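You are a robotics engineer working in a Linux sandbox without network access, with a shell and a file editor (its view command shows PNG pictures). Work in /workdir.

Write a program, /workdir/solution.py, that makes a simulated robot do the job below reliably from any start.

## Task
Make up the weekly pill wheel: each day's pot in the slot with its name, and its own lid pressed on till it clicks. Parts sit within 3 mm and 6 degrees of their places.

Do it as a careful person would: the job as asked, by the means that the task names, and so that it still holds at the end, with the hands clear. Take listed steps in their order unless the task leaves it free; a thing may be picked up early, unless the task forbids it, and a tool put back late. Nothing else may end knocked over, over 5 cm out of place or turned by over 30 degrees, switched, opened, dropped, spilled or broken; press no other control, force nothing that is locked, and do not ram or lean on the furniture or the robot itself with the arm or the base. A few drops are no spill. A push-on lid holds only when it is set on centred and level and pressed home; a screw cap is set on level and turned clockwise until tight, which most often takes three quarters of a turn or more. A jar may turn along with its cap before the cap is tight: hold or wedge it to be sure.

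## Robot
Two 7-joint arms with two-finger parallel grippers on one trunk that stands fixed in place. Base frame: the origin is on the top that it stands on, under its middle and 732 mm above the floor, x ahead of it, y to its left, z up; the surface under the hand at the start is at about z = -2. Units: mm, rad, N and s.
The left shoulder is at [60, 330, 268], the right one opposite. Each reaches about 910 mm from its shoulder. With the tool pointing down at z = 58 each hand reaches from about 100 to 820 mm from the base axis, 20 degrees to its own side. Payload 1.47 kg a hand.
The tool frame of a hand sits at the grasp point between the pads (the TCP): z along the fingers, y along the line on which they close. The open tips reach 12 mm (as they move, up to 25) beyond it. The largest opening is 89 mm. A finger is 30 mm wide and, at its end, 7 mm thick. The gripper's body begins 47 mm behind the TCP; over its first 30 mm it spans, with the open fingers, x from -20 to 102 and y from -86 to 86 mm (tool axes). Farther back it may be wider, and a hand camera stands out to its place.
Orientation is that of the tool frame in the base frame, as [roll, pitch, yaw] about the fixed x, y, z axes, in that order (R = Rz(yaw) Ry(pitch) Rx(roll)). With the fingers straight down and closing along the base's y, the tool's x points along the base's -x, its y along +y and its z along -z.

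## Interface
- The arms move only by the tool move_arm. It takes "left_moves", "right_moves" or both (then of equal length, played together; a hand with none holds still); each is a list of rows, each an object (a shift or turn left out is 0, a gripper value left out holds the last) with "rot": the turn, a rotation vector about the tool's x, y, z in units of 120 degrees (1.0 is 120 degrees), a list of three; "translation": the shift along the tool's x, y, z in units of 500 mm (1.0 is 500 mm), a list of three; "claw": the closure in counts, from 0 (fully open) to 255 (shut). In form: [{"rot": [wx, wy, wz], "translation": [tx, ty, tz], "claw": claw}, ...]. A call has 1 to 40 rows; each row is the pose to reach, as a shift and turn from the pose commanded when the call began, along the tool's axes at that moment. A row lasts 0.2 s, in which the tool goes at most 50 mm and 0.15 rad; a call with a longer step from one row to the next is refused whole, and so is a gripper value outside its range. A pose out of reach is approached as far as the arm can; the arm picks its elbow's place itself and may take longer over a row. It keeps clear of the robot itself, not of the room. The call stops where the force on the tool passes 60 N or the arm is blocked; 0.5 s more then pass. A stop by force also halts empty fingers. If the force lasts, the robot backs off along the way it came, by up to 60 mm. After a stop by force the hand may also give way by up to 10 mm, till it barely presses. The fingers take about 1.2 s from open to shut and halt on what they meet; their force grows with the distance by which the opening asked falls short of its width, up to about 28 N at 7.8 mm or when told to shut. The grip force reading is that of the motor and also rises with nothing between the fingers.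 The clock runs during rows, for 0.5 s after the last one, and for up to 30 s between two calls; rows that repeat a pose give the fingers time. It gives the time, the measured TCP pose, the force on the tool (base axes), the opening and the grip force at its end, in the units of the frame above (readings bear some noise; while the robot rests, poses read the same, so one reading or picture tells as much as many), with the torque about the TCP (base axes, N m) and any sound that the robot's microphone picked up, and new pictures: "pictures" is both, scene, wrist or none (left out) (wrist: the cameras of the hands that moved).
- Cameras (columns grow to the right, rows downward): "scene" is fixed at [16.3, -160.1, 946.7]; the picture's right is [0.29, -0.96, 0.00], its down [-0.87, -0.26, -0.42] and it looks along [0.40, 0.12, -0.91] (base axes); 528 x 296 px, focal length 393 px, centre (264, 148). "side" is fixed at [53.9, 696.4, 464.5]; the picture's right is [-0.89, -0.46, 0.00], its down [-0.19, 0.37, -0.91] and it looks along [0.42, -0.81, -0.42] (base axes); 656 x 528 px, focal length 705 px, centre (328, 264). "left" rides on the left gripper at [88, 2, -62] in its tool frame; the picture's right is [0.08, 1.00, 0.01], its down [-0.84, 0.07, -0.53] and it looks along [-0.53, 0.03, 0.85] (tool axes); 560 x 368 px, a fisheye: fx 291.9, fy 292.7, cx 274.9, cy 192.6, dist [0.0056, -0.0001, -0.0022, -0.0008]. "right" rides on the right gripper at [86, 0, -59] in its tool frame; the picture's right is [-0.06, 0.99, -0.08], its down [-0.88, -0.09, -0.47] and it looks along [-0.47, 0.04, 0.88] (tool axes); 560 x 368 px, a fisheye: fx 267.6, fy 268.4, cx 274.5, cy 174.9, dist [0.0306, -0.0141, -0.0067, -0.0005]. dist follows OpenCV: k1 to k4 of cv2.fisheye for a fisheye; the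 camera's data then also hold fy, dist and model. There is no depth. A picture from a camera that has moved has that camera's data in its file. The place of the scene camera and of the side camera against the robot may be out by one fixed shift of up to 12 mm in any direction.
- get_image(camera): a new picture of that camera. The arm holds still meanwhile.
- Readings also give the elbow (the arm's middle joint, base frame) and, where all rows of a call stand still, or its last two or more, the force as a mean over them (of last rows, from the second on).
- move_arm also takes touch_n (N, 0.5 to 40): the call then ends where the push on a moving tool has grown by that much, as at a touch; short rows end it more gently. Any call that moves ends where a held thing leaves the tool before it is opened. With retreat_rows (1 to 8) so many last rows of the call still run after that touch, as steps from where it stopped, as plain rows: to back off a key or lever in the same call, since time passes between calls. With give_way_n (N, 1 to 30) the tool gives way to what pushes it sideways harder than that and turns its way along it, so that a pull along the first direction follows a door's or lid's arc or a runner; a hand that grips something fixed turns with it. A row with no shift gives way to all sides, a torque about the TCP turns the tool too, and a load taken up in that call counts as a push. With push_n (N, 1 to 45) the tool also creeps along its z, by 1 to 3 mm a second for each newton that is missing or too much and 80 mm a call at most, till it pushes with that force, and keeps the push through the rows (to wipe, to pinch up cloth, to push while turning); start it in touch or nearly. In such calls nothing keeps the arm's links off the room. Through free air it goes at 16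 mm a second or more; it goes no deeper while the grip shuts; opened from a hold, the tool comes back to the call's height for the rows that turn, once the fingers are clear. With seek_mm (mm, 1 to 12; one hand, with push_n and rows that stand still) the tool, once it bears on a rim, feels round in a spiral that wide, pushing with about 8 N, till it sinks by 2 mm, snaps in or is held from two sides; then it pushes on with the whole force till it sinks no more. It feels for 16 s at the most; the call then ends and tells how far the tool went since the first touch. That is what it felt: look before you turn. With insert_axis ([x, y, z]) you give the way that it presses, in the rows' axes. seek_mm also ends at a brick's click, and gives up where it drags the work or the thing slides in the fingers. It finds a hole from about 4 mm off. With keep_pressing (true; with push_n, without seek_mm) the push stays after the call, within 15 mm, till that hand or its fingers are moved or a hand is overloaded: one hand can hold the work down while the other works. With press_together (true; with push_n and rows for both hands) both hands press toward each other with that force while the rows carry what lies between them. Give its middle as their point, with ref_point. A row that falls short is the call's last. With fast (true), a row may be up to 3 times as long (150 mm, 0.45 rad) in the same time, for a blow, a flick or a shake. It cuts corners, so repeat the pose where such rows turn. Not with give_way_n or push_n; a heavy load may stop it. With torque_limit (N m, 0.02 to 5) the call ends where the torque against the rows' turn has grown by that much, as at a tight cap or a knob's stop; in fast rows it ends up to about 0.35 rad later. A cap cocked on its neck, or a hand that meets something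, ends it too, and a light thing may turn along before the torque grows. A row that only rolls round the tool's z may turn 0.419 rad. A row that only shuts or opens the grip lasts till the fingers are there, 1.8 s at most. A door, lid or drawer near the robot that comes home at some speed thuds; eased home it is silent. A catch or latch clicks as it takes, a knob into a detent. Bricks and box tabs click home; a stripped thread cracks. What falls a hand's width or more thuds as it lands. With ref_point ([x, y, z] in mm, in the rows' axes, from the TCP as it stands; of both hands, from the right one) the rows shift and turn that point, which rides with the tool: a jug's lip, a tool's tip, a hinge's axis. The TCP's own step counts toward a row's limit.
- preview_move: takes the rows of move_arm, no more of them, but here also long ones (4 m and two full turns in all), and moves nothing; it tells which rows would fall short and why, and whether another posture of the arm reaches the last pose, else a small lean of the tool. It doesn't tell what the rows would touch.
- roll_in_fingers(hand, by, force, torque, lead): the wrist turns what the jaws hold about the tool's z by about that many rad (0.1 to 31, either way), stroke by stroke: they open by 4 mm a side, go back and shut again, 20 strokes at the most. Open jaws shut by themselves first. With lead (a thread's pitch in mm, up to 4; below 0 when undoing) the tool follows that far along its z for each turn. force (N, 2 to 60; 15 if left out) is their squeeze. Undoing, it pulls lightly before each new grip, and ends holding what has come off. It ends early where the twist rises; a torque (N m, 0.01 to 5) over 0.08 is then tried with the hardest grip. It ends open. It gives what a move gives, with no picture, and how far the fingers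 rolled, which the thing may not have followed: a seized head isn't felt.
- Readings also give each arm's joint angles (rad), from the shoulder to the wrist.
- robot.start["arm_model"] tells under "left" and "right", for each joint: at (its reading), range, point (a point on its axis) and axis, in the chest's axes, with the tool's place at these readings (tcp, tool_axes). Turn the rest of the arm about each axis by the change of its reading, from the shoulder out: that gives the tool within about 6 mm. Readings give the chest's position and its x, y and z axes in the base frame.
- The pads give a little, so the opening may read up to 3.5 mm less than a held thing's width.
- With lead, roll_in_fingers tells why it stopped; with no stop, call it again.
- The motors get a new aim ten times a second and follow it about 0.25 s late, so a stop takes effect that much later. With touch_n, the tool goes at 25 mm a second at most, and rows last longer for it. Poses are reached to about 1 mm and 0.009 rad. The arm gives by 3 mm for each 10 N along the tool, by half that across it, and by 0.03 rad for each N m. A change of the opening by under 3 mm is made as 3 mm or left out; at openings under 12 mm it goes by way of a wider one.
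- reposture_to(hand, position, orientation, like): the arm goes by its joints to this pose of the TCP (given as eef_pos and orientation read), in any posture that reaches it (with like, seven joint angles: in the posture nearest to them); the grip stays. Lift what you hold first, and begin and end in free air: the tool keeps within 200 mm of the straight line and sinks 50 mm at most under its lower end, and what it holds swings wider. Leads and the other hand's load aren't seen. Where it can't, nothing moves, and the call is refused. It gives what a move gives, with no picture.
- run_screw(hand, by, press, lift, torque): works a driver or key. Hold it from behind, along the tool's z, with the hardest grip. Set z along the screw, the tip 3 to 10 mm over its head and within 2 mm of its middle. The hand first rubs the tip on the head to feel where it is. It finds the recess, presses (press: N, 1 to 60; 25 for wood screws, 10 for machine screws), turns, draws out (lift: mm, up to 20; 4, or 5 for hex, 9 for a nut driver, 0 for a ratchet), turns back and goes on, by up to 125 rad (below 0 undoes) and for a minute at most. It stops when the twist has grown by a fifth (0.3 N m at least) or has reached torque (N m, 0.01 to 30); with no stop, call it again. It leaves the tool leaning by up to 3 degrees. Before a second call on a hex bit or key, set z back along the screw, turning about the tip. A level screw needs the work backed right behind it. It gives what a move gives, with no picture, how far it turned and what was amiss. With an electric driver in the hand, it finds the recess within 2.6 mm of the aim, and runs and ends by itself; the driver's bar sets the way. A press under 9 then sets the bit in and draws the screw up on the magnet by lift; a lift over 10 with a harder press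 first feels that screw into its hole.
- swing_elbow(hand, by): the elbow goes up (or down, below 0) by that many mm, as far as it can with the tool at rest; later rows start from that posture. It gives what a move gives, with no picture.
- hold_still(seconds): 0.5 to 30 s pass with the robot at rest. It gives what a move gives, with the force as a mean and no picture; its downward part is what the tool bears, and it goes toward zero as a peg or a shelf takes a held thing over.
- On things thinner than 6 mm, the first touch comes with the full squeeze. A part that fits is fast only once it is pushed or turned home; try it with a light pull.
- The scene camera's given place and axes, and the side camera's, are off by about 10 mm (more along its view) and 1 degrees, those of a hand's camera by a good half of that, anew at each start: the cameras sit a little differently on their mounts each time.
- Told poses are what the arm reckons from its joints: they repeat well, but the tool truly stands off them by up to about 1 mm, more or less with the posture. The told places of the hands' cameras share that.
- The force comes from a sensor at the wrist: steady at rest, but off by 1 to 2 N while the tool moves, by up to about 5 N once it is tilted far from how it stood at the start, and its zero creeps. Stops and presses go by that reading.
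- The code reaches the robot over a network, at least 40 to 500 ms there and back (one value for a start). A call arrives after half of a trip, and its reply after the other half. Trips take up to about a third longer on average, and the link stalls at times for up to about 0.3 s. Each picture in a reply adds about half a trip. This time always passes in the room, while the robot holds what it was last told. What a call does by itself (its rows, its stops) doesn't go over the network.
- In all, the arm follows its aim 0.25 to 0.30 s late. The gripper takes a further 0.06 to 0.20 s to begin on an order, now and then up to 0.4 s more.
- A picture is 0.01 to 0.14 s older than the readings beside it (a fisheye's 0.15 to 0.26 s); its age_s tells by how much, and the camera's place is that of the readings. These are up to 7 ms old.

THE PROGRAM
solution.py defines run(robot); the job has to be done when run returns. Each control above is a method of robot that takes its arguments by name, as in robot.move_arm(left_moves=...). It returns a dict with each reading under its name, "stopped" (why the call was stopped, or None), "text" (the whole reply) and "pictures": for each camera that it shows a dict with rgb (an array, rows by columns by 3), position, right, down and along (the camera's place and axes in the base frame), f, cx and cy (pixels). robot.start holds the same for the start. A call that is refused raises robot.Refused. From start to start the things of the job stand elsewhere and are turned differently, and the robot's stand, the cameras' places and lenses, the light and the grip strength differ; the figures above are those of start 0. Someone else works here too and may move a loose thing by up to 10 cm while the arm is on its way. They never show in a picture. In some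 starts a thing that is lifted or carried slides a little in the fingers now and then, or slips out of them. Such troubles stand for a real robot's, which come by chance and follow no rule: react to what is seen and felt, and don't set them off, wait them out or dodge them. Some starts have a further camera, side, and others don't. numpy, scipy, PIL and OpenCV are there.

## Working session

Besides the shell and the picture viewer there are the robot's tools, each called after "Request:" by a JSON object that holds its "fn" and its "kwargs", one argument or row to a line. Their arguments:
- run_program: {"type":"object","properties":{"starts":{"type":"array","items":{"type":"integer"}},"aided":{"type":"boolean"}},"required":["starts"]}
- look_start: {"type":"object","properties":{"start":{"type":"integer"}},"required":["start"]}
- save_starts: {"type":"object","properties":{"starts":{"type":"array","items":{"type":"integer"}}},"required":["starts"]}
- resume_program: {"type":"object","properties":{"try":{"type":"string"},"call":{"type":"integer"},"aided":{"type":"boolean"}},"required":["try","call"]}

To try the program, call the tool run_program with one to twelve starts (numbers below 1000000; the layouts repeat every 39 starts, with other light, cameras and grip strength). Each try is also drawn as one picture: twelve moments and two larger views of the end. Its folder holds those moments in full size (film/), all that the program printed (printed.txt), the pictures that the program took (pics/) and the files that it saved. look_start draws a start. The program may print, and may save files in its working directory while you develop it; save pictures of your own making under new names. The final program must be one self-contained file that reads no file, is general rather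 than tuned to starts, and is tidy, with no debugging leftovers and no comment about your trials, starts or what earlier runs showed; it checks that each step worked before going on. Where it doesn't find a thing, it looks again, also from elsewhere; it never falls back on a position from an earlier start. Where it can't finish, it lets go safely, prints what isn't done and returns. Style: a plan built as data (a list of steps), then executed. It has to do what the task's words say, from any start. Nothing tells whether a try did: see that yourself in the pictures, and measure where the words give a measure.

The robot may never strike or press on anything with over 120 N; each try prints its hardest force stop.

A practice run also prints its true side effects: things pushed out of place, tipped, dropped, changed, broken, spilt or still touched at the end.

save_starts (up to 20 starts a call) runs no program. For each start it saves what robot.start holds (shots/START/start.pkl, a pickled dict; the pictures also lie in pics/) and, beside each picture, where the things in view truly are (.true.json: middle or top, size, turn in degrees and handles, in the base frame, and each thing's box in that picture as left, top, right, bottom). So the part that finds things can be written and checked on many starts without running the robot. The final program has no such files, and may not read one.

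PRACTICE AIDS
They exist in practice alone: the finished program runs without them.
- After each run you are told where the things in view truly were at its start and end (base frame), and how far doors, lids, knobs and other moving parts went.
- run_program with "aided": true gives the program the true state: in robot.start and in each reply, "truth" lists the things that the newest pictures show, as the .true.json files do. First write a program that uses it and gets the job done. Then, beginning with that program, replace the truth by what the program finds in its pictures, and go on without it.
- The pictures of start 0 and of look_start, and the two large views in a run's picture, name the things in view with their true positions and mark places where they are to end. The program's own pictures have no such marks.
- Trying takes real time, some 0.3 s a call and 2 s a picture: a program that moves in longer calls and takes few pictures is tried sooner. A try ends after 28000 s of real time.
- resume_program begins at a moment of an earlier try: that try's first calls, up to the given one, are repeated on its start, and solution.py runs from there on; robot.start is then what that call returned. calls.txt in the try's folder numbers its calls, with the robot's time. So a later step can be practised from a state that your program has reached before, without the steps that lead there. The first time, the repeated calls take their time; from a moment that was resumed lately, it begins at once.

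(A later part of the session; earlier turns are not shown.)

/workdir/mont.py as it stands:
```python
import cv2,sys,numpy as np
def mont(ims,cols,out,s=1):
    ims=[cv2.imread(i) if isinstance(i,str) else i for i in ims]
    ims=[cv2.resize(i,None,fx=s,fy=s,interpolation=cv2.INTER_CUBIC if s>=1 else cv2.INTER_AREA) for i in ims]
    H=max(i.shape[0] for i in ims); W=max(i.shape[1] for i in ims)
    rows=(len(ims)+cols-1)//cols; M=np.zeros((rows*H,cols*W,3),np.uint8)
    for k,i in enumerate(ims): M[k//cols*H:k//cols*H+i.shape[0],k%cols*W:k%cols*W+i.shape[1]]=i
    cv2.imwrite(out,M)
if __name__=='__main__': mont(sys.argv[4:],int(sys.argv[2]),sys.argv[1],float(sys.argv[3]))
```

```bash
cd /workdir && cat src/60_job.py
```

```text
# ----------------------------------------------------------------------------------------- the job

# Points of the table that a hand looks at, as (x, y toward its own side, pitch of the tool).
LOOKOUTS = ((170, 480, 0.1), (400, 480, 0.5), (420, 280, 0.5), (420, 80, 0.5), (190, 130, 0.1))
FAR_LOOKOUTS = ((280, 300, 0.2), (60, 560, 0.2), (300, 650, 0.5), (560, 420, 0.8), (560, 160, 0.8), (300, 0, 0.4),
                (400, -220, 0.5), (200, -130, 0.3))
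# Looks at the wheel, as (side, pitch, distance, bearing off the camera's axis).
CALIBRATION_LOOKS = ((-1, 0, 300, 0.3), (-1, 0.55, 170, 0), (-1, 0, 165, 0),
                     (1, 0, 165, 0), (1, 0.55, 170, 0), (1, 0, 300, 0.3))
# Ways round things, as (least x, greatest x, rise).
DETOURS = ((-200, 900, 20), (220, 400, 20), (250, 320, 20),
           (-200, 900, 70), (220, 400, 70), (260, 260, 70), (240, 400, 200))
RESTS = ((250, 520, 340), (360, 330, 400), (420, 400, 450), (310, 300, 450), (430, 300, 370))
NUDGES = ((0, 0), (1.1, 0), (-1.1, 0), (0, 1.1), (0, -1.1))
STANDOFF, FREE_STEP, LOADED_STEP, ON_RIM = 80.0, 45.0, 30.0, 4.5


@dataclass(eq=False)
class Grasp:
    """A way to take a part: local is the tool in the part's frame, hold the squeezed part in the tool's."""
    name: tuple
    local: np.ndarray
    hold: np.ndarray
    width: float
    gap: float
    depth: float
    cost: float
    exact: bool


def cheapest(options, count):
    """The first few of the possible options, each of which begins with its cost, without those costs."""
    return [rest for cost, *rest in sorted(options, key=lambda option: option[0])[:count] if cost < math.inf]


def lowest_point(tool, gap):
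    return carry_points(tool, hand_balls(gap)[:, :3])[:, 2].min()


@lru_cache(maxsize=None)
def grasps_for(kind, scale):
    """A pot is taken by its long wall, which leaves its neighbours room, or round its body; a lid by its knob."""
    leans = [*itertools.product((0, -0.15, 0.15, -0.3, 0.3), (0, -0.15, 0.15, -0.3, 0.3, -0.45, 0.45, -0.6, 0.6))]
    if kind == "pot":
        grips = [("wall", (HALF_DEPTH - WALL / 2, 0), math.pi / 2, WALL, 3.4, 15, leans[:1]),
                 ("body", (0, 0), math.pi / 2, 2 * HALF_DEPTH, 10, 22, leans),
                 ("corners", (HALF_DEPTH - 3, 0), 0, LONG_SIDE, 8, 22, leans[:9])]
    else:
        grips = [(name, (KNOB_X, KNOB_TOP), heading, 2 * half, 7, KNOB_TOP - PLATE - 1.5, leans)
                 for name, heading, half in (("sides", 0, KNOB_HALF[1]), ("ends", math.pi / 2, KNOB_HALF[0]))]
    grasps = []
    for (name, (x, top), heading, width, spare, depth, ways), flip in itertools.product(grips, (0, 1)):
        for across, along in ways:
            gap, middle = width * scale + spare + depth * abs(across), shift(x * scale, 0, (top - depth / 3) * scale)
            square = middle @ pointing_down((0, 0, 0), heading + flip * math.pi) @ turn(y=along)
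            axes = square @ turn(x=across)
            advance = shift(z=((top - depth) * scale - lowest_point(axes, gap)) / axes[2, 2])
            cost = 25 * abs(across) + 8 * abs(along) + {"ends": 0.3, "corners": 2}.get(name, 0)
            grasps.append(Grasp((name, flip, across, along), axes @ advance, inv(square @ advance), width * scale, gap,
                                depth * scale, cost, width < 20 and across == along == 0))
    return grasps


def righting_grasps(shape, scale, pose):
    """Grasps round a part that has fallen over; the more they come from its top, the less they cost."""
    body, (low, high) = shape.solids[0], np.percentile(carry_points(pose, shape.corners)[:, 2], (0, 100))
    grips = [("body", 0, 0, 2 * HALF_DEPTH * scale, 0), ("corners", 1, (HALF_DEPTH - 2) * scale, LONG_SIDE * scale, 3)]
    leans = itertools.product((0, -0.2, 0.2), np.arange(-7, 8) * 0.15)
    for (name, axis, x, width, cost), sign, (across, along) in itertools.product(grips, (-1, 1), leans):
        closing, gap = sign * pose[:3, axis], width + 8 + 20 * abs(across)
        if abs(closing[2]) < 0.75:
            down = unit(closing * closing[2] - UP)
            middle = carry_points(pose, (x, 0, 0.4 * body.bottom + 0.6 * body.top))
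            axes = frame(np.c_[np.cross(closing, down), closing, down], middle) @ turn(y=along) @ turn(x=across)
            tool = axes @ shift(z=min(12 - tip_reach(gap), (low + 1 - lowest_point(axes, gap)) / axes[2, 2]))
            local, depth = inv(pose) @ tool, min(30, (lowest_point(tool, gap) - high) / axes[2, 2])
            cost += 12 * (math.pi - tilt_of(local)) + 3 * (local[2, 0] < 0) + 60 * abs(across)
            if carry_points(inv(tool), middle)[2] < tip_reach(gap) + 3:
                yield Grasp((name, sign, across, along), local, inv(local), width, gap, depth, cost, False)


@dataclass
class Load:
    """What an arm holds; hold is the part's pose in the tool frame, origin the tool pose that took it."""
    arm: Arm
    part: Part
    grasp: Grasp
    hold: np.ndarray
    origin: np.ndarray

    @property
    def pose(self):
        return self.arm.pose @ self.hold

    def is_held(self):
        return self.arm.gap > 0.5 * self.grasp.width and "left the tool" not in str(self.arm.reply["stopped"])


class Job:
    def __init__(self, robot):
        self.arms = [Arm(robot, "right"), Arm(robot, "left")]
        self.bench = Bench([arm.column for arm in self.arms])
        self.load = None

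    # Getting about

    def routes(self, arm, start, goal, gap, load=None):
        """Ways from start to goal that keep the hand and its load clear of things, the shortest first."""
        balls, obstacles = hand_balls(gap), self.bench.obstacles(load and load.part)
        if load:
            balls = np.vstack([balls, as_balls(carry_points(load.hold, self.bench.shape(load.part.kind).corners))])

        def drawn_in(tool, near, far, rise):
            out = np.r_[np.clip(tool[0, 3], near, far), tool[1, 3]] - arm.column
            return frame(tool[:3, :3], (*(arm.column + unit(out) * np.clip(norm(out), 240, 580)), tool[2, 3] + rise))

        needed, tight = min(14, *clearance([start, goal], balls, obstacles)) - 3, []
        for detour in (None, *DETOURS):
            vias = [drawn_in(tool, *detour) for tool in (start, goal)] if detour else []
            room = clearance(arm.sweep([start, *vias, goal], 15), balls, obstacles).min()
            path = arm.sweep([start, *vias, goal], LOADED_STEP if load else FREE_STEP)
            if room >= needed:
                yield path
            elif room > min(needed, 3):
                tight.append(path)
        yield from tight

    def travel(self, arm, goal, gap=None):
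        load = self.load if self.load and self.load.arm is arm else None
        for path in itertools.islice(self.routes(arm, arm.aim, goal, max(arm.gap, gap or 0), load), 4):
            if arm.reaches(path):
                return arm.go(path, gap)
        raise Trouble(f"the {arm.name} arm has no clear way to its goal")

    def park(self, arm):
        if not arm.parked:
            rests = [pointing_down((x, arm.side * y, z), arm.side * 0.6) for x, y, z in RESTS]
            self.travel(arm, rests[0], 0)
            if arm.contortion > 0.9 and any(map(arm.straighten_at, rests)):
                self.travel(arm, rests[0])
            arm.parked = True

    def make_way_for(self, arm):
        for other in self.arms:
            if other is not arm:
                self.park(other)

    def look_from(self, arm, tools):
        """The views from those of the tool poses that can be reached."""
        self.make_way_for(arm)
        views = []
        for tool in tools:
            try:
                self.travel(arm, tool, None if self.load else 0)
            except Trouble:
                continue
            views.append(arm.look())
        return views

    def look_out(self, arm, lookouts):
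        tools = [arm.aiming(np.array([x, y * arm.side, 0]), 0, pitch, 310) for x, y, pitch in lookouts]
        return self.look_from(arm, tools)

    def arms_for(self, point):
        """The arms whose cameras can be trusted, the one that is best placed for this point first."""
        arms = [arm for arm in self.arms if arm.calibrated]
        return sorted(arms, key=lambda arm: abs(norm(point[:2] - arm.column) - 380))

    def look_over(self, point, distance):
        """Two views of the point from different sides."""
        views = {}
        for arm in [self.load.arm] if self.load else self.arms_for(point):
            pitch = np.interp(norm(point[:2] - arm.column), (150, 400, 650), (0, 0.35, 0.55))
            for more, side in itertools.product((0, -0.3, 0.3), (-1, 1)):
                if side not in views:
                    heading = arm.bearing(point) + 0.4 * side
                    tool = arm.aiming(point, heading, pitch + more, distance, (0.3 * side, -0.1))
                    views.update((side, view) for view in self.look_from(arm, [tool]))
        return list(views.values())

    # Finding things

    def find_wheel(self):
        for arm in self.arms:
            if self.bench.wheel is None and arm.pose[2, 3] < 310:
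                arm.line(frame(arm.aim[:3, :3], (*arm.aim[:2, 3], 320)), FREE_STEP)
        lookouts = FAR_LOOKOUTS[:3] + LOOKOUTS if self.bench.views else LOOKOUTS
        views = self.bench.views = [view for arm in self.arms for view in self.look_out(arm, lookouts)]
        if not views:
            raise Trouble("the table could not be looked over")
        self.bench.wheel, self.bench.scale = spot_wheel(views, ((0, 680), (-450, 550)), 20, (0.9, 1.0, 1.1))
        nearest, farthest = sorted(self.arms, key=lambda arm: norm(self.bench.wheel[:2, 3] - arm.column))
        self.calibrate(nearest)
        try:
            self.calibrate(farthest)
        except Trouble as trouble:
            print(f"Working with the {nearest.name} arm alone: {trouble}")
            self.bench.views = [view for view in self.bench.views if view.camera is nearest.camera]
        leaflet = find_leaflet(self.bench.views, self.bench.wheel, self.bench.table)
        self.bench.fixtures.append(leaflet)
        for arm in self.arms:
            arm.camera.screens = (leaflet,)

    def calibrate(self, arm, tries=3):
        bench, centre = self.bench, self.bench.wheel[:3, 3]
        out = np.r_[centre[:2] - arm.column, 0]
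        lean = np.interp(norm(out), (150, 300, 520, 750), (0.4, 0, 0, -0.6)) * unit(np.cross(UP, out))
        tools = [shift(*centre) @ turn(*lean)
                 @ arm.aiming(np.zeros(3), azimuth(out) + side * arm.side * math.pi / 2, pitch, distance, (off, -off))
                 for side, pitch, distance, off in CALIBRATION_LOOKS]
        views = self.look_from(arm, tools)
        if len(views) < 5:
            raise Trouble(f"the {arm.name} hand cannot look at the wheel from all sides")
        try:
            bench.wheel, scale = calibrate_on_wheel(views, bench.wheel)
        except Trouble:
            if tries == 1:
                raise
            bench.wheel, _ = spot_wheel(views[-1:], around(centre, 240), centre[2], (0.9, 1.0, 1.1))
            return self.calibrate(arm, tries - 1)
        bench.scale = (scale + bench.scale) / 2 if any(other.calibrated for other in self.arms) else scale
        bench.views += views
        arm.calibrated = True

    def follow_wheel(self, view, held):
        """Checks where the wheel stands, looking round for it if need be; tells whether it is still in place."""
        moved = self.bench.track_wheel([view], held)
        if moved is None:
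            views = self.look_over(self.bench.wheel[:3, 3], 300)
            if not views or self.bench.track_wheel(views) is None:
                raise Trouble("the wheel cannot be found")
        return moved is not None and moved < 6

    def find_parts(self):
        self.bench.find_parts()
        for part in self.bench.parts.values():
            if part.pose is None:
                sightings = self.sightings(part, self.bench.views, TABLE_TOP)
                part.pose = next((seen.pose for seen in sightings if seen.support > 0.4), None)

    def sightings(self, part, views, area):
        """What may be the part in these views, after a closer look where there is doubt."""
        for seen in self.bench.search(part, views, area)[:2] if views else ():
            place = seen.pose[:3, 3]
            closer = self.look_over(place, 200) if seen.support < 0.55 or tilt_of(seen.pose) > TUMBLED else ()
            for again in self.bench.search(part, closer, around(place, 70))[:1] if closer else [seen]:
                if norm(again.pose[:3, 3] - place) < 5:
                    again.support = max(again.support, (again.support + seen.support) / 2)
                yield again

    def searches(self, part):
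        """(views, area) round the place where the part was last, then all over the table."""
        if part.last_place is not None:
            place = np.r_[part.last_place[:2], self.bench.table + 20]
            yield self.look_over(place, 260), around(place, 180)
        for lookouts, arm in itertools.product((LOOKOUTS, FAR_LOOKOUTS), self.arms):
            if arm.calibrated:
                yield self.look_out(arm, lookouts), TABLE_TOP

    def find_again(self, part):
        """Looks for a part that has gone; doubtful places where it has been sought in vain count for less."""
        found = []
        for seen in (seen for search in self.searches(part) for seen in self.sightings(part, *search)):
            if seen.support < 0.55:
                seen.support -= 0.08 * sum(norm(seen.pose[:3, 3] - place) < 10 for place in part.sought)
            found.append(seen)
            if seen.support > 0.44:
                break
        if not found:
            raise Trouble(f"{part} cannot be found")
        part.pose = max(found, key=lambda seen: seen.support).pose
        part.sought.append(part.pose[:3, 3])

    # Picking up

    def strain(self, arm, tool, gap, obstacles=()):
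        """How awkward this pose and the way down to it are; infinite if they are out of the question."""
        radius, roll, balls = arm.wrist_radius(tool), abs(arm.roll_for(tool)), hand_balls(gap)
        knuckles = carry_points(tool, [(0, side * (gap / 2 + 23), -40) for side in (-1, 1)])[:, :2]
        cramped = any(norm(knuckles - either.column, axis=1).min() < 104 for either in self.arms)
        if cramped or roll > 3.0 or not 170 < radius < 700:
            return math.inf
        tools = [tool @ shift(z=-back) for back in (0, 20, 45, STANDOFF)]
        fingers, body = (clearance(tools, balls[pick], obstacles).min() for pick in (balls[:, 3] == 0, balls[:, 3] > 0))
        if fingers < 0 or body < 2:
            return math.inf
        camera_height = carry_points(tool, balls[0, :3])[2] - balls[0, 3] - self.bench.table
        across_trunk = 260 - tool[0, 3] - arm.side * tool[1, 3]
        excesses = ((0.4, 4 - fingers), (0.15, 20 - body), (0.05, 75 - camera_height), (3, roll - 2.3),
                    (0.02, radius - 580), (0.05, 215 - radius), (0.2, 185 - radius), (0.02, across_trunk))
< truncated lines 291-319 >
...ve, grasp.gap), None), [taking @ shift(z=4)], [above]]
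            if direct:
                load = Load(arm, part, grasp, grasp.hold, taking)
                legs += [next(self.routes(arm, above, self.over_seat(load), grasp.width, load), None),
                         [bench.seat(part.day) @ inv(grasp.hold)]]
            if None not in legs and arm.reaches(*legs):
                return arm, grasp, legs[0], direct
            if direct:
                part.balked.append((arm.name, grasp.name))
        part.lose(pose)
        self.stand_clear()
        raise Trouble(f"{part} is out of reach")

    def sight(self, part, views, doubt):
        """Refines the pose of a loose part, and makes sure that the last view still shows it there."""
        fit = self.bench.fit(part, part.pose, doubt, views)
        latest = self.bench.fit(part, fit.pose, SLIGHT_DOUBT, views[-1:]) if len(views) > 1 else fit
        if fit.support < 0.3 or latest.support < 0.2 or norm((fit.pose - part.pose)[:3, 3]) > 12:
            part.lose(part.pose)
            raise Trouble(f"{part} is not where it was seen")
        part.pose = fit.pose

    def pick_up(self, part, regrasp_cost):
        """Takes the part; tells whether it can go to the wheel in this grasp."""
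        if part.pose is not None and len(part.tried) > 1:
            part.lose(part.pose)
        if part.pose is None:
            self.find_again(part)
        arm, grasp, path, direct = self.choose_grasp(part, regrasp_cost)
        part.tried.append((arm.name, grasp.name))
        arm.go(path, grasp.gap)
        views = [arm.look()]
        self.sight(part, views, (2.5, 2.5, 1.5, 0.06, 0.06, 0.06))
        arm.line(part.pose @ grasp.local @ shift(z=-grasp.depth - 14), 15)
        self.sight(part, [*views, arm.look()], (1.5, 1.5, 1.5, 0.05, 0.05, 0.04))
        taking = part.pose @ grasp.local
        entry = taking @ shift(z=-grasp.depth - 6)
        arm.move([*straight(arm.aim, entry, 4), entry, *straight(entry, taking, 4)], touch_n=4)
        if -(inv(taking) @ arm.pose)[2, 3] > 0.35 * grasp.depth:
            raise Trouble(f"the fingers did not get down round {part}")
        arm.grip(0)
        if abs(arm.gap - grasp.width) > 1.2 + 0.15 * grasp.width:
            arm.grip(grasp.gap)
            raise Trouble(f"the fingers did not get hold of {part}")
        self.load = Load(arm, part, grasp, inv(arm.pose) @ taking @ grasp.hold, taking)
        part.tried, part.sought = [], []
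        arm.line(arm.aim @ shift(z=-STANDOFF), 16)
        self.check_grip()
        return direct

    def check_grip(self):
        if not self.load.is_held():
            raise Trouble(f"{self.load.part} has slipped out of the fingers")

    def look_at_load(self):
        """Takes a picture and measures how the part sits in the fingers, in which it may have slid down."""
        self.check_grip()
        load, view = self.load, self.load.arm.look()
        pivot = inv(load.pose) @ shift(*carry_points(load.arm.pose, (0, 0, tip_reach(load.grasp.width))))
        steady, slid = (self.bench.fit(load.part, shift(z=-drop) @ load.pose, doubt, [view], pivot) for drop, doubt in (
            (0, (0.5, 0.5, 0.6, 0.006, 0.006, 0.01)), (3, (0.5, 0.5, 2, 0.01, 0.01, 0.01))))
        fit = slid if slid.support > steady.support + 0.12 else steady
        if fit.support > 0.25 and norm((fit.pose - load.pose)[:2, 3]) < 2.5:
            load.hold = inv(load.arm.pose) @ fit.pose
        return view

    # Putting down

    def over_seat(self, load):
        height = (POT_HEIGHT if load.part.kind == "pot" else PLUG) * self.bench.scale + 14
        if any(part.home and part.kind == "lid" for part in self.bench.parts.values()) or load.part.kind == "lid":
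            height += KNOB_TOP * self.bench.scale
        return shift(z=height) @ self.bench.seat(load.part.day) @ inv(load.hold)

    def line_up(self):
        """Brings the load over its seat and looks at both; gives the tool pose that seats the load."""
        load, bench = self.load, self.bench
        for _ in range(4):
            self.travel(load.arm, self.over_seat(load))
            view = self.look_at_load()
            held = [(load.pose, bench.shape(load.part.kind).solids)]
            if self.follow_wheel(view, held):
                seat, pot = bench.seat(load.part.day), bench.parts["pot", load.part.day]
                if load.part is not pot:
                    fit = bench.fit(pot, seat, (0.6, 0.6, 0.2, 0.002, 0.002, 0.015), [view], held=held)
                    if fit.support < 0.15:
                        self.confirm_seated(pot)
                        self.travel(load.arm, self.over_seat(load))
                    seat = levelled(fit.pose) if fit.support > 0.35 else seat
                return seat @ inv(load.hold)
        raise Trouble("the wheel does not keep still")

    def lower(self, goal, forces, enough):
        """Feels down to goal, going on harder after a touch that comes too early; gives the height that is left."""
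        arm, entry = self.load.arm, shift(z=FRAME_HEIGHT + 3) @ goal
        above = frame(goal[:3, :3], (*goal[:2, 3], max(arm.aim[2, 3], entry[2, 3])))
        start = [*straight(arm.aim, above, 3), *straight(above, entry, 5), entry]
        for force in forces:
            touched = arm.move([*start, *straight(start[-1], shift(z=-6) @ goal, 2)], touch_n=force)
            self.check_grip()
            if not touched and arm.push < 2.5:
                raise Trouble(f"{self.load.part} did not meet its seat")
            left, start = (arm.pose - goal)[2, 3], [arm.aim]
            if not enough < left < (FRAME_HEIGHT + 4 if force == forces[0] else ON_RIM):
                break
        return left

    def insert(self, forces, enough):
        """Lowers the load into its seat; where it catches on the rim, tries a little to each side."""
        load = self.load
        load.part.balked.append((load.arm.name, load.grasp.name))
        goal = self.line_up()
        for nudge in NUDGES:
            left = self.lower(goal @ shift(*nudge), forces, enough)
            if left < ON_RIM:
                return
            if left > FRAME_HEIGHT + 2:
                load.arm.line(shift(z=5) @ load.arm.pose)
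        raise Trouble(f"{load.part} did not go down into its place")

    def let_go(self):
        load, self.load = self.load, None
        load.part.pose = load.pose
        load.arm.grip(load.grasp.gap)
        self.back_off(load.arm)

    def back_off(self, arm):
        """Draws the hand back along its fingers, and on up until it is above everything on the table."""
        top, pose = self.bench.table + (150 if self.load else 135), arm.pose
        if pose[2, 3] < top - 5:
            back = pose @ shift(z=-min(STANDOFF, top - pose[2, 3]))
            arm.move([*straight(arm.aim, back, 14), *straight(back, shift(z=top - back[2, 3]) @ back, 20)])

    def settings(self, load):
        """(cost, tool pose) for setting the load down on free spots, as upright as the hand's lean allows."""
        bench, corners, gap = self.bench, self.bench.shape(load.part.kind).corners, load.grasp.gap
        spots, serving, obstacles = bench.free_spots(load.part), self.serving(load.part), bench.obstacles(load.part)
        for yaw in np.arange(-4, 4) * math.pi / 4:
            standing = turn(z=azimuth(bench.seat(load.part.day)[:, 0]) + yaw) @ shift(z=-corners[:, 2].min())
            upright = standing @ inv(load.hold)
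            lean, axis = math.pi - tilt_of(upright), unit(np.cross(UP, upright[:3, 2]))
            for rank, spot in enumerate(spots):
                onward = min(25, *(cost + self.strain(arm, shift(*spot) @ standing @ grasp.local, grasp.gap)
                                   for (arm, grasp), cost in serving.items()))
                cost = onward + 0.15 * rank + 0.2 * abs(yaw) + norm(spot[:2] - load.pose[:2, 3]) / 300
                for tilt in {max(0, lean - limit) for limit in (0.7, 0.9, 1.05, 1.2)}:
                    tool = turn(*axis * tilt) @ upright
                    foot, fingertip = carry_points(tool @ load.hold, corners)[:, 2].min(), lowest_point(tool, gap)
                    tool = shift(*spot) @ shift(z=-min(foot, fingertip)) @ tool
                    strain = self.strain(load.arm, shift(z=3) @ tool, gap, obstacles)
                    yield cost + strain + 30 * tilt + 0.5 * max(0, foot - fingertip), tool

    def set_aside(self):
        """Sets the load down where it is easy to take again or, failing that, where it was taken."""
        load, arm, failed = self.load, self.load.arm, []
        self.look_at_load()
        for tool, in [*cheapest(self.settings(load), 60), [load.origin]]:
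            if sum(norm(tool[:2, 3] - place) < 40 for place in failed) < 3:
                path = next(self.routes(arm, arm.aim, shift(z=65) @ tool, arm.gap, load), None)
                in_reach = path and arm.reaches(path, [shift(z=-5) @ tool])
                if in_reach and self.set_down(path, tool):
                    return
                failed += [tool[:2, 3]] * (3 if in_reach else 1)
        raise Trouble(f"there is no room to set {load.part} down")

    def set_down(self, path, tool):
        """Goes along the path and feels down to the tool pose; lets go only if the load has come down."""
        arm, part, low = self.load.arm, self.load.part, shift(z=12) @ tool
        stopped = arm.move(path)
        self.check_grip()
        if not stopped and norm((arm.pose - tool)[:2, 3]) < 8:
            touched = arm.move([*straight(arm.aim, low, 5), *straight(low, shift(z=-5) @ tool, 2)], touch_n=3)
            self.check_grip()
            if (arm.pose - tool)[2, 3] < (22 if touched else 3):
                self.let_go()
                if tilt_of(part.pose) > 0.15:
                    part.lose(part.pose)
                return True
        self.back_off(arm)
        return False

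    def take(self, part):
        """Gets the part into a hand in a grasp that serves at the wheel."""
        for regrasp_cost in (6, 12, 24, 48):
            if self.load is None and self.pick_up(part, regrasp_cost):
                return
            self.set_aside()
        raise Trouble(f"{part} cannot be taken in a way that serves at the wheel")

    def sits_home(self, part, views, doubt):
        seat = self.bench.seat(part.day)
        fit = self.bench.fit(part, seat, doubt, views) if views else Fit(seat)
        off = untwist(inv(seat) @ fit.pose)
        return fit.support > (0.25 if part.kind == "pot" else 0.18) and norm(off[:3]) < 2.8 and norm(off[3:]) < 0.09

    def confirm_seated(self, pot, views=()):
        seat, doubt = self.bench.seat(pot.day), (1.5, 1.5, 2, 0.04, 0.04, 0.04)
        pot.home = self.sits_home(pot, views, doubt) or self.sits_home(pot, self.look_over(seat[:3, 3], 220), doubt)
        if not pot.home:
            pot.lose(seat)
            raise Trouble(f"{pot} does not sit in its slot")

    def seat_pot(self, day):
        pot = self.bench.parts["pot", day]
        self.take(pot)
        arm = self.load.arm
        self.insert((4, 7, 10, 12), 1.8)
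        self.let_go()
        view = arm.look()
        self.follow_wheel(view, [(pot.pose, self.bench.shape("pot").solids)])
        self.confirm_seated(pot, [view])

    def click_lid(self, day):
        lid = self.bench.parts["lid", day]
        if not self.bench.parts["pot", day].home:
            self.seat_pot(day)
        self.take(lid)
        arm = self.load.arm
        arm.sounds.clear()
        self.insert((4, 7), 3.6)
        for force in (12, 24, 36, 45, 45):
            if force == 12 or "snap" not in " ".join(arm.sounds):
                arm.move([arm.aim] * 5, push_n=force)
        arm.move(straight(arm.aim, arm.pose, 4))
        if "snap" not in " ".join(arm.sounds):
            raise Trouble(f"{lid} did not click")
        self.let_go()
        lid.home = True

    def look_wheel_over(self):
        views = self.look_over(self.bench.wheel[:3, 3] + POT_HEIGHT * UP, 200)
        if not views or self.bench.track_wheel(views) is None:
            raise Trouble("the wheel is not seen clearly")
        lids = [self.bench.parts["lid", day] for day in range(7)]
        for lid in lids:
            if lid.home and not self.sits_home(lid, views, (0.8, 0.8, 0.4, 0.01, 0.01, 0.02)):
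                raise Trouble(f"{lid} has clicked, but is not seen in its place")

    # Carrying out the plan

    def recover(self):
        """After trouble: notes what has slipped out of the fingers, and raises the hands."""
        load = self.load
        if load and not load.is_held():
            pose = load.pose
            self.let_go()
            load.part.lose(pose)
        if self.bench.wheel is not None:
            for arm in self.arms:
                self.back_off(arm)
                if arm.contortion > 1.8 and not self.load:
                    self.park(arm)

    def attempt(self, step):
        for _ in range(step.tries):
            try:
                self.recover()
                step.action(self, *step.details)
                return True
            except Trouble as trouble:
                print(f"Trying to {step.title}: {trouble}")
        return False

    def work_through(self, steps):
        """Carries the steps out; gives the titles of those that are not done."""
        undone = []
        for step in steps:
            if step.needs in undone or not self.attempt(step):
                undone.append(step.title)
        return undone

    def stand_clear(self):
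        if self.load:
            try:
                self.set_aside()
            except Trouble:
                arm = self.load.arm
                arm.move(straight(arm.aim, shift(z=self.bench.table + 20 - arm.aim[2, 3]) @ arm.aim, 4), touch_n=3)
                self.let_go()
        for arm in self.arms:
            self.park(arm)


@dataclass
class Step:
    """needs is the title of a step that has to be done first; a closing step ends every round of work."""
    title: str
    action: callable
    details: tuple = ()
    needs: str = None
    tries: int = 6
    closing: bool = False


PLAN = [
    Step("find the wheel", Job.find_wheel, tries=2),
    Step("find the pots and lids", Job.find_parts, needs="find the wheel", tries=1),
    *(Step(f"seat the {name} pot", Job.seat_pot, (day,), "find the wheel") for day, name in enumerate(DAYS)),
    *(Step(f"click the {name} lid on", Job.click_lid, (day,), f"seat the {name} pot") for day, name in enumerate(DAYS)),
    Step("check the finished wheel", Job.look_wheel_over, needs="find the wheel", tries=2, closing=True),
    Step("take the hands clear", Job.stand_clear, closing=True),
]


def run(robot):
    job = Job(robot)
    undone = job.work_through(PLAN)
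    for _ in range(2):
        if undone:
            undone = job.work_through([step for step in PLAN if step.title in undone or step.closing])
    print("Not done: " + "; ".join(undone) if undone else "The pill wheel is made up.")
```

```bash
cd /workdir && sed -n 286,325p src/60_job.py; cat src/50_bench.py
```

```text
            return math.inf
        camera_height = carry_points(tool, balls[0, :3])[2] - balls[0, 3] - self.bench.table
        across_trunk = 260 - tool[0, 3] - arm.side * tool[1, 3]
        excesses = ((0.4, 4 - fingers), (0.15, 20 - body), (0.05, 75 - camera_height), (3, roll - 2.3),
                    (0.02, radius - 580), (0.05, 215 - radius), (0.2, 185 - radius), (0.02, across_trunk))
        return sum(weight * max(0, excess) for weight, excess in excesses)

    def serving(self, part):
        """How awkward it is at the wheel, for each (arm, grasp) in which the part can be put in its place."""
        bench, seat = self.bench, self.bench.seat(part.day)
        obstacles = bench.obstacles(part, bench.parts["pot", part.day])
        return {(arm, grasp): (self.strain(arm, seat @ inv(grasp.hold), grasp.gap, obstacles)
                               + 2 * part.balked.count((arm.name, grasp.name)))
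                for arm in self.arms_for(seat[:3, 3]) for grasp in grasps_for(part.kind, bench.scale) if grasp.exact}

    def choose_grasp(self, part, regrasp_cost):
        """The easiest (arm, grasp, path to it, whether it also serves at the wheel) that is in reach."""
        bench, options, shape = self.bench, [], self.bench.shape(part.kind)
        pose = shift(z=max(0, bench.table - carry_points(part.pose, shape.corners)[:, 2].min())) @ part.pose
        tumbled = tilt_of(pose) > TUMBLED
        grasps = righting_grasps(shape, bench.scale, pose) if tumbled else grasps_for(part.kind, bench.scale)
        near, serving = bench.obstacles(part), self.serving(part)
        for arm, grasp in itertools.product(self.arms_for(pose[:3, 3]), grasps):
            taking, leaving = pose @ grasp.local, bench.seat(part.day) @ inv(grasp.hold)
            cost = grasp.cost + self.strain(arm, taking, grasp.gap, near)
            alike = [name for hand, name in part.tried if hand == arm.name and name[:2] == grasp.name[:2]]
            cost += 0.4 * arm.parked + len(alike) ** 2 + alike.count(grasp.name)
            swing = abs(arm.roll_for(taking) - arm.roll_for(leaving))
            options += [(cost + regrasp_cost, arm, grasp, False),
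                        (cost + serving.get((arm, grasp), math.inf) + 0.15 * swing, arm, grasp, True)]
        for arm, grasp, direct in cheapest(options, 60):
            self.make_way_for(arm)
            taking, above = pose @ grasp.local, pose @ grasp.local @ shift(z=-STANDOFF)
            legs = [next(self.routes(arm, arm.aim, above, grasp.gap), None), [taking @ shift(z=4)], [above]]
            if direct:
                load = Load(arm, part, grasp, grasp.hold, taking)
                legs += [next(self.routes(arm, above, self.over_seat(load), grasp.width, load), None),
                         [bench.seat(part.day) @ inv(grasp.hold)]]
            if None not in legs and arm.reaches(*legs):
                return arm, grasp, legs[0], direct
# --------------------------------------------------------------------------------- what lies where

SLIGHT_DOUBT = (1, 1, 1, 0.02, 0.02, 0.02)


@dataclass(eq=False)
class Part:
    """A pot or lid. pose is where it lies loose, None if it is lost; home means seated or clicked on."""
    kind: str
    day: int
    tint: np.ndarray
    pose: np.ndarray = None
    last_place: np.ndarray = None
    home: bool = False
    sought: list = field(default_factory=list)  # places where it seemed to lie since it was last held
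    tried: list = field(default_factory=list)  # grasps tried since it was last held
    balked: list = field(default_factory=list)  # grasps that have not got it into its place

    def __str__(self):
        return f"the {DAYS[self.day]} {self.kind}"

    def lose(self, pose):
        self.pose, self.last_place, self.home = None, pose[:3, 3].copy(), False


def hue_gap(first, second):
    return abs(wrap(azimuth(first) - azimuth(second)))


def tint_misfit(first, second):
    return (hue_gap(first, second) / 0.14) ** 2 + (math.log(norm(first) / norm(second) + 1e-3) / 0.3) ** 2


def distinct(sightings):
    """The best sighting at each place, the best of all first."""
    kept = []
    for seen in sorted(sightings, key=lambda seen: -seen.support):
        if all(norm((other.pose - seen.pose)[:2, 3]) > 26 for other in kept):
            kept.append(seen)
    return kept


class Bench:
    """The robot's picture of the table."""

    def __init__(self, columns):
        self.parts = {(kind, day): Part(kind, day, chroma(DAY_RGB[day])) for kind in ("pot", "lid") for day in range(7)}
        self.wheel, self.scale, self.views = None, 1.0, []
        self.fixtures = [(shift(*place), [self.drum(55, -20, 400)]) for place in ((0, 0), *columns)]

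    @staticmethod
    def drum(radius, bottom, top):
        return Prism([(radius * math.cos(a), radius * math.sin(a)) for a in np.arange(14) * SECTOR / 2], bottom, top)

    @property
    def table(self):
        return self.wheel[2, 3] - DISC_HEIGHT * self.scale

    def shape(self, kind):
        return shape_of(kind, self.scale)

    def seat(self, day):
        """Where the day's pot, and likewise its lid, belongs."""
        return self.wheel @ turn(z=-day * SECTOR) @ shift(SLOT_MIDDLE * self.scale, 0, POT_HEIGHT * self.scale)

    def others(self, *skipped):
        return [(self.seat(part.day) if part.home else part.pose, self.shape(part.kind).solids)
                for part in self.parts.values() if part not in skipped and (part.home or part.pose is not None)]

    def things(self, *skipped):
        wheel = [self.drum(DISC_RADIUS * self.scale, -50, 0), self.drum(72 * self.scale, 0, FRAME_HEIGHT * self.scale)]
        return [*self.fixtures, (self.wheel, wheel), *self.others(*skipped)]

    def obstacles(self, *skipped):
        if self.wheel is None:
            return self.fixtures
        return [(shift(z=self.table), [box(-2000, 2000, -2000, 2000, -500, 0)]), *self.things(*skipped)]

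    def levels(self):
        """The heights at which a loose part can lie, each with its range of distances from the wheel's middle."""
        floor, rim = self.wheel[2, 3], DISC_RADIUS * self.scale
        yield self.table, rim + 4, WORK_RADIUS
        yield floor, 0, rim + 4
        if any(part.home for part in self.parts.values()):
            yield floor + (POT_HEIGHT - 3) * self.scale, 0, RIM_OUTER * self.scale + 8

    def places(self, views, area, level, inner, outer, tint=None):
        return [place for place in blobs(views, area, level, tint)
                if inner <= norm(place[:2] - self.wheel[:2, 3]) < outer and self.has_room(np.eye(4), [place])]

    def has_room(self, pose, corners):
        """Whether a thing with these corners can lie at this pose, for all the fixed things."""
        return clearance([pose], as_balls(corners), self.fixtures)[0] > -8

    def near(self, place, *skipped):
        return [(pose, solids) for pose, solids in self.others(*skipped) if norm(pose[:3, 3] - place) < 120]

    def fit(self, part, guess, doubt, views, pivot=np.eye(4), held=()):
        """Fits the part's shape near guess; what has another day's colour gets no support."""
        shape, near = self.shape(part.kind), [*held, *self.near(guess[:3, 3], part, self.parts["pot", part.day])]
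        fit = fit_shape(shape, guess, doubt, views, part.tint, pivot, near)
        if hue_gap(tint_at(views, carry_points(fit.pose, shape.skin), near), part.tint) > 0.6:
            fit.support = 0.0
        return fit

    def find_parts(self):
        """Notes where the parts stand on the table, telling the days apart by their colours."""
        sightings = []
        for place in self.places(self.views, TABLE_TOP, *next(self.levels()))[:45]:
            if not any(seen.support > 0.5 and norm(seen.pose[:2, 3] - place[:2]) < 22 for seen in sightings):
                seen = sight_part(self.views, place, self.table, self.scale, {"pot": [np.eye(4)], "lid": [np.eye(4)]})
                if seen and seen.support > 0.4 and self.has_room(seen.pose, self.shape(seen.kind).corners):
                    sightings.append(seen)
        sightings, parts = distinct(sightings), list(self.parts.values())
        costs = np.full((len(parts), len(sightings) + len(parts)), 23.0)
        for (row, part), (column, seen) in itertools.product(enumerate(parts), enumerate(sightings)):
            doubt = np.interp(seen.support, (0.4, 0.52, 0.7), (14, 3, 0)) + 100 * (seen.kind != part.kind)
            costs[row, column] = tint_misfit(seen.tint, part.tint) + doubt
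        for row, column in zip(*linear_sum_assignment(costs)):
            if column < len(sightings):
                parts[row].pose, parts[row].tint = sightings[column].pose, sightings[column].tint

    def search(self, part, views, area):
        """Sightings that may be this part, on the table or the wheel and any way up, the likeliest first."""
        sightings, shape = [], self.shape(part.kind)
        label = carry_points(self.seat(part.day), (((LABEL_INNER + LABEL_OUTER) / 2 - SLOT_MIDDLE) * self.scale, 0, 0))
        for level, inner, outer in self.levels():
            places = self.places(views, area, level, inner, outer, part.tint)
            loose = [other.pose[:2, 3] for other in self.parts.values() if other.pose is not None and not other.home]
            for place in [place for place in places if all(norm(place[:2] - other) > 16 for other in loose)][:6]:
                near = self.near(place)
                for stances, doubt in (([np.eye(4)], 0), (tumbled_stances(part.kind), 0.08)):
                    seen = sight_part(views, place, level, self.scale, {part.kind: stances}, part.tint, near)
                    if seen and self.has_room(seen.pose, shape.corners) and not self.is_another(part, seen, views):
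                        seen.support -= max(0.0, 0.6 - tinted_share(views, shape, seen.pose, part.tint, near))
                        seen.support -= doubt + 0.2 * (norm(seen.pose[:2, 3] - label[:2]) < 14)
                        sightings.append(seen)
                        if seen.support > 0.6:
                            return [seen]
        return distinct(seen for seen in sightings if seen.support > 0.3)

    def is_another(self, part, seen, views):
        """Whether the sighting is better explained by its colour, or by a part that is or may be there."""
        for other in self.parts.values():
            pose = self.seat(other.day) if other.home else other.pose
            there = pose is not None and norm((pose - seen.pose)[:2, 3]) < 24 and abs(pose - seen.pose)[2, 3] < 30
            if other.day != part.day and (there or pose is None and other.kind == part.kind):
                if hue_gap(seen.tint, other.tint) < hue_gap(seen.tint, part.tint):
                    return True
            elif there and self.fit(other, pose, SLIGHT_DOUBT, views).support > seen.support:
                return True
        return hue_gap(seen.tint, part.tint) > 0.4

    def track_wheel(self, views, held=()):
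        """Updates the wheel's pose, also if it has been moved; tells how far it went, or None if it is not seen."""
        def fit_at(guess, doubt):
            contents = [(guess @ inv(self.wheel) @ self.seat(part.day), self.shape(part.kind).solids)
                        for part in self.parts.values() if part.home]
            return fit_shape(self.shape("wheel"), guess, doubt, views, others=[*contents, *held])

        fit = fit_at(self.wheel, (2, 2, 0.6, 0.002, 0.002, 0.025))
        if fit.support < 0.55:
            filled = tuple(day for day in range(7) if self.parts["pot", day].home)
            guess, _ = spot_wheel(views, around(self.wheel[:3, 3], 240), self.wheel[2, 3], [self.scale], filled)
            fit = max(fit, fit_at(guess, (4, 4, 0.6, 0.002, 0.002, 0.05)), key=lambda fit: fit.support)
        if fit.support < 0.42 or fit.count < 40:
            return None
        moved = norm((fit.pose - self.wheel)[:2] @ (60, 0, 0, 1))
        self.wheel = levelled(fit.pose)
        return moved

    def free_spots(self, part):
        """Places near the wheel where the part can be set down, the barest and roomiest first."""
        spots, patch = [], np.array([*itertools.product(range(-28, 29, 4), range(-28, 29, 4), (0,))])
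        things = self.things(part)
        for radius, angle in itertools.product((150, 185, 220), np.arange(24) * math.pi / 12):
            spot = np.r_[self.wheel[:2, 3] + radius * np.array([math.cos(angle), math.sin(angle)]), self.table]
            room = clearance([shift(*spot)], np.array([(0, 0, 12, 0)]), things)[0]
            if spot[0] > 120 and room > 42:
                views = best_views(self.views, spot, 3)
                looks = [appearance(view.colours(view.project(spot + patch))) for view in views]
                spots.append((np.median([norm(look.std(0)) for look in looks] or [1]) - min(room, 80) / 400, *spot))
        return [np.array(spot[1:]) for spot in sorted(spots)]
```

```bash
cd /workdir && cat src/40_motion.py; ls runs | tail -30; ls runs/022_start170 runs/022_start170/pics | head -100; cat dev/common.py
```

```text
# ------------------------------------------------------------------------------------------ motion

def heading_of(tool):
    """The tool's turn about the vertical, whatever its lean."""
    return math.atan2(tool[1, 0] + tool[0, 1], tool[0, 0] - tool[1, 1])


def lean_of(tool):
    """The rotation vector (base axes) that takes the tool from straight down to where it points."""
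    return untwist(tool @ inv(pointing_down((0, 0, 0), heading_of(tool))))[3:]


def straight(start, goal, step):
    """Poses along the straight line, at most step mm and a row's turn apart."""
    way = untwist(inv(start) @ goal)
    count = max(1, math.ceil(norm(way[:3]) / step), math.ceil(norm(way[3:]) / 0.12))
    return [start @ twist(way * k / count) for k in range(1, count + 1)]


def hand_balls(gap):
    """The hand as rows of (x, y, z, radius) in the tool frame: camera, body, knuckles and fingers."""
    tip = tip_reach(gap)
    balls = [(95, 0, -76, 28), (55, 0, -105, 20), (0, 0, -100, 48), (0, 0, -150, 50), (0, 0, -215, 60)]
    for side in (-1, 1):
        balls.append((0, side * (gap / 2 + 23), tip - 62, 20))
        outline = [*itertools.product((-15, -5, 5, 15), (0, 6.5)), (-8, 12), (0, 12), (8, 12)]
        balls += [(x, side * (gap / 2 + y), tip - back, 0) for x, y in outline for back in (0, 12, 26, 40)]
    return np.array(balls, float)


def as_balls(points):
    return np.c_[points, np.zeros(len(points))]


def clearance(tools, balls, obstacles):
    """For each tool pose, the least room between the balls and the obstacles, given as (pose, solids)."""
    centres = np.array([carry_points(tool, balls[:, :3]) for tool in tools])
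    room = np.full(len(centres), 100.0)
    for pose, solids in obstacles:
        local = carry_points(inv(pose), centres)
        for solid in solids:
            room = np.minimum(room, (solid.distance(local) - balls[:, 3]).min(1))
    return room


class Arm:
    """One arm with its gripper and camera. aim is the pose last commanded, from which rows count."""

    GIVE = 0.3  # mm by which the aim lies beyond the tool for each newton of push

    def __init__(self, robot, name):
        self.robot, self.name, self.reply, self.camera = robot, name, robot.start, Camera()
        model = robot.start["arm_model"][name]
        self.column = np.add(model["point"][0], robot.start["chest position"])[:2]
        self.roll_sense = -np.sign(np.dot(model["axis"][6], model["tool_axes"][2]))
        self.side = np.sign(self.column[1])
        self.aim, self.sounds = self.pose, []
        self.lens = inv(self.pose) @ self.look().told
        self.calibrated = self.parked = False

    def reading(self, name):
        return np.array(self.reply[f"{self.name}_{name}"], float)

    @property
    def pose(self):
        return frame(Rotation.from_euler("xyz", self.reading("orientation")).as_matrix(), self.reading("eef_pos"))

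    @property
    def gap(self):
        return float(self.reading("grip_width"))

    @property
    def push(self):
        return float(-self.reading("force") @ self.pose[:3, 2])

    @property
    def contortion(self):
        """How far the upper arm or forearm has rolled round, or the elbow has sunk, in the course of the work."""
        return max(*abs(self.reading("joint angles")[[2, 4]]), (410 - self.reading("elbow")[2]) / 90)

    def bearing(self, position):
        return azimuth(position[:2] - self.column)

    def roll_for(self, tool):
        """How far the camera is turned from pointing away from the column; the wrist ends near +-pi."""
        return wrap(heading_of(tool) - self.bearing(tool[:3, 3]))

    def wrist_radius(self, tool):
        return norm(carry_points(tool, (0, 0, -250))[:2] - self.column)

    def sweep(self, waypoints, step):
        """Rows through the waypoints that pass round the column and never turn the wrist past its end."""
        rolls = [self.roll_for(tool) for tool in waypoints]
        if waypoints[0] is self.aim:
            joint = self.roll_sense * self.reading("joint angles")[6]
            rolls[0] = joint + wrap(rolls[0] - joint)
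        knots = np.array([np.r_[tool[:3, 3], lean_of(tool), roll, min(norm(tool[:2, 3] - self.column), 240)]
                          for tool, roll in zip(waypoints, rolls)])

        def pose_at(t):
            state = np.array([np.interp(t, range(len(knots)), values) for values in knots.T])
            out = state[:2] - self.column
            position = np.r_[self.column + unit(out) * max(norm(out), state[7]), state[2]]
            return shift(*position) @ turn(*state[3:6]) @ pointing_down((0, 0, 0), azimuth(out) + state[6])

        times = np.linspace(0, len(knots) - 1, 24 * len(knots) - 23)
        probes = [pose_at(t) for t in times]
        ways = np.array([untwist(inv(a) @ b) for a, b in zip(probes, probes[1:])])
        needed = np.r_[0, np.cumsum(np.maximum(norm(ways[:, :3], axis=1) / step, norm(ways[:, 3:], axis=1) / 0.135))]
        marks = np.linspace(0, needed[-1], math.ceil(needed[-1] + 1e-6) + 1)[1:]
        return [pose_at(t) for t in np.interp(marks, needed, times)]

    def rows(self, ways, gap=None):
        claw = {} if gap is None else {"claw": int(np.clip(round(255 * (1 - gap / 89)), 0, 255))}
        return {f"{self.name}_moves": [{"translation": (way[:3] / 500).tolist(),
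                                        "rot": (way[3:] / math.radians(120)).tolist(), **claw} for way in ways]}

    def reaches(self, *legs):
        """Whether the arm can follow these lists of poses, one after the other."""
        stride, ways = math.ceil(sum(map(len, legs)) / (40 - len(legs))), [np.zeros(6)]
        for pose in (pose for leg in legs for pose in leg[::-stride][::-1]):
            way = untwist(inv(self.aim) @ pose)
            laps = (way + np.r_[0, 0, 0, 2 * math.pi * lap * unit(way[3:])] for lap in (0, -1, 1))
            ways.append(min(laps, key=lambda way: norm(way - ways[-1])))
        try:
            return "every row is in reach" in self.robot.preview_move(**self.rows(ways[1:]))["text"]
        except self.robot.Refused:
            return False

    def move(self, poses, gap=None, **options):
        """Plays the poses; tells whether the arm was stopped on the way."""
        for first in range(0, len(poses), 39):
            batch, self.parked = poses[first:first + 39], False
            try:
                ways = [untwist(inv(self.aim) @ pose) for pose in (*batch, batch[-1])]
                self.reply = self.robot.move_arm(**self.rows(ways, gap), **options)
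            except self.robot.Refused as refusal:
                raise Trouble(f"a move was refused: {refusal}") from refusal
            self.sounds.append(str(self.reply.get("heard", "")))
            felt = self.pose @ shift(z=self.GIVE * self.push if self.push > 3 else 0)
            spare = np.clip(untwist(inv(felt) @ batch[-1])[3:], -0.005, 0.005)
            self.aim = shift(*np.clip((batch[-1] - felt)[:3, 3], -0.7, 0.7)) @ felt @ turn(*spare)
            if self.reply["stopped"]:
                return True
        return False

    def go(self, poses, gap=None):
        """Plays the poses through free air, and makes sure of having arrived."""
        for _ in range(2):
            if self.move(poses, gap):
                raise Trouble(f"the arm was stopped: {self.reply['stopped']}")
            miss = untwist(inv(poses[-1]) @ self.pose)
            if norm(miss[:3]) < 2.5 and norm(miss[3:]) < 0.025:
                return
            if norm(miss[:3]) > 30 or norm(miss[3:]) > 0.2:
                break
            poses = straight(self.aim, poses[-1], 15)
        raise Trouble(f"the {self.name} arm fell short of its goal")

    def line(self, goal, step=20.0, gap=None):
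        self.go(straight(self.aim, goal, step), gap)

    def straighten_at(self, pose):
        """Goes to the pose in the plain elbow-up posture; tells whether there was a way."""
        like = [-self.bearing(pose[:3, 3]), -0.8, 0, 2.4, 0, 1.3, self.roll_sense * self.roll_for(pose)]
        angles = Rotation.from_matrix(pose[:3, :3]).as_euler("xyz")
        try:
            self.reply = self.robot.reposture_to(hand=self.name, position=pose[:3, 3].tolist(),
                                                 orientation=angles.tolist(), like=like)
        except self.robot.Refused:
            return False
        self.aim = self.pose
        return True

    def grip(self, gap):
        self.move([self.aim], gap)

    def look(self):
        picture = self.robot.get_image(camera=self.name)["pictures"][self.name]
        return View(picture, self.camera, [(self.pose, finger_solids(self.gap))])

    def aiming(self, point, heading, pitch, distance, bearing=(0.0, 0.0)):
        """The tool pose from which the camera sees point at this distance and bearing off its axis."""
        axes = pointing_down((0, 0, 0), heading) @ turn(y=pitch)
        return shift(*(point - carry_points(axes @ self.lens, distance * unit(np.r_[bearing, 1])))) @ axes


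019_start123
019_start124
019_start141
019_start151
020_start125
020_start126
020_start127
020_start128
020_start129
020_start130
020_start131
020_start132
020_start133
020_start134
020_start158
020_start162
021_start158
021_start162
022_start164
022_start165
022_start166
022_start167
022_start168
022_start169
022_start170
022_start171
022_start172
022_start173
022_start174
022_start175
runs/022_start170:
calls.txt
film
film.png
log.pkl
pics
printed.txt
solution.py
states.pkl
trace.txt

runs/022_start170/pics:
000_left.json
000_left.png
000_right.json
000_right.png
000_scene.json
000_scene.png
000_side.json
000_side.png
001_right.json
001_right.png
002_left.json
002_left.png
010_right.json
010_right.png
013_right.json
013_right.png
016_right.json
016_right.png
020_right.json
020_right.png
023_right.json
023_right.png
029_left.json
029_left.png
032_left.json
032_left.png
035_left.json
035_left.png
039_left.json
039_left.png
042_left.json
042_left.png
049_right.json
049_right.png
052_right.json
052_right.png
055_right.json
055_right.png
059_right.json
059_right.png
062_right.json
062_right.png
065_right.json
065_right.png
072_left.json
072_left.png
075_left.json
075_left.png
078_left.json
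078_left.png
082_left.json
082_left.png
085_left.json
085_left.png
088_left.json
088_left.png
094_right.json
094_right.png
098_right.json
098_right.png
102_right.json
102_right.png
105_right.json
105_right.png
112_left.json
112_left.png
114_left.json
114_left.png
121_left.json
121_left.png
127_left.json
127_left.png
130_left.json
130_left.png
133_left.json
133_left.png
140_left.json
140_left.png
144_left.json
144_left.png
154_right.json
154_right.png
157_right.json
157_right.png
164_right.json
164_right.png
168_right.json
168_right.png
import sys,pickle,glob,time
sys.path.insert(0,'/workdir')
from mont import mont
for f in sorted(glob.glob('/workdir/src/[1-9]*.py')): exec(compile(open(f).read(),f,'exec'))
def draw(view,items,s=3,crop=None,half=60):
    im=cv2.resize(np.clip(view.image,0,255).astype(np.uint8)[...,::-1],None,fx=s,fy=s,interpolation=cv2.INTER_CUBIC)
    for it in items:
        shape,pose=it[:2]; col=it[2] if len(it)>2 else (0,255,0)
        eye=carry_points(inv(pose),view.eye); vis=np.ones(len(shape.points),bool)
        for so in shape.solids: vis&=~so.hides(shape.points,eye,-0.05)
        for u in (view.project(carry_points(pose,shape.points[vis]))+.5)*s-.5: cv2.circle(im,tuple(np.round(u*8).astype(int)),6,col,-1,cv2.LINE_AA,3)
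    if crop is not None:
        u=view.project(np.array(crop,float))*s
        im=cv2.getRectSubPix(im,(int(2*half*s),int(2*half*s)),(float(u[0]),float(u[1])))
    return im
def load(run):
    log=pickle.load(open(glob.glob('/workdir/runs/*'+run)[-1]+'/log.pkl','rb')); cams={'left':Camera(),'right':Camera()}; T={}
    for e in log:
        e['pic']['rgb']=cv2.imdecode(e['pic']['rgb'],1); c=e['cam']
        if c in cams:
            l=e['last']; e['tool']=frame(Rotation.from_euler('xyz',l[c+'_orientation']).as_matrix(),l[c+'_eef_pos'])
            e['view']=View(e['pic'],cams[c],[(e['tool'],finger_solids(l[c+'_grip_width']))])
        for t in e['truth'] or []: T.setdefault(t['name'],t)
    return log,cams,T
def fmt(v):
    v=np.array(v,float)
    if v.shape==(4,4): v=untwist(v)*[1,1,1,57.3,57.3,57.3]
    return '['+' '.join('%.2f'%a for a in v)+']'
def loadcal(n):
    log,cams,T=load('start%d'%n); R=pickle.load(open('/workdir/dev/cal%d.pkl'%n,'rb'))
    for c in R: cams[c].mount,cams[c].gains=R[c][:2]
    W=list(R.values())[-1][2]; s=float(np.mean([r[3] for r in R.values()]))
    return [e for e in log if e['cam'] in R],T,W,s
def tpose(t,kind,s): return shift(*t['centre'])@turn(z=math.radians(t['yaw']-90))@shift(z=(16 if kind=='pot' else -5)*s)

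def state(run,n):
    S=pickle.load(open(glob.glob('/workdir/runs/*'+run)[-1]+'/states.pkl','rb'))
    k=max(k for k in S if k<=n); s=pickle.loads(S[k])
    b=Bench([np.array([60,-330.]),np.array([60,330.])]); b.wheel,b.scale=s['wheel'],s['scale']
    b.fixtures=[(p,[Prism(*x) for x in S]) for p,S in s['fix']]
    for k,v in s['parts'].items(): vars(b.parts[k]).update(v)
    return b,s
def loadrun(run):
    log,cams,T=load(run); b,s=state(run,10**6)
    for c in cams: cams[c].mount,cams[c].gains=s['arms'][c][:2]
    return {e['n']:e for e in log}
```

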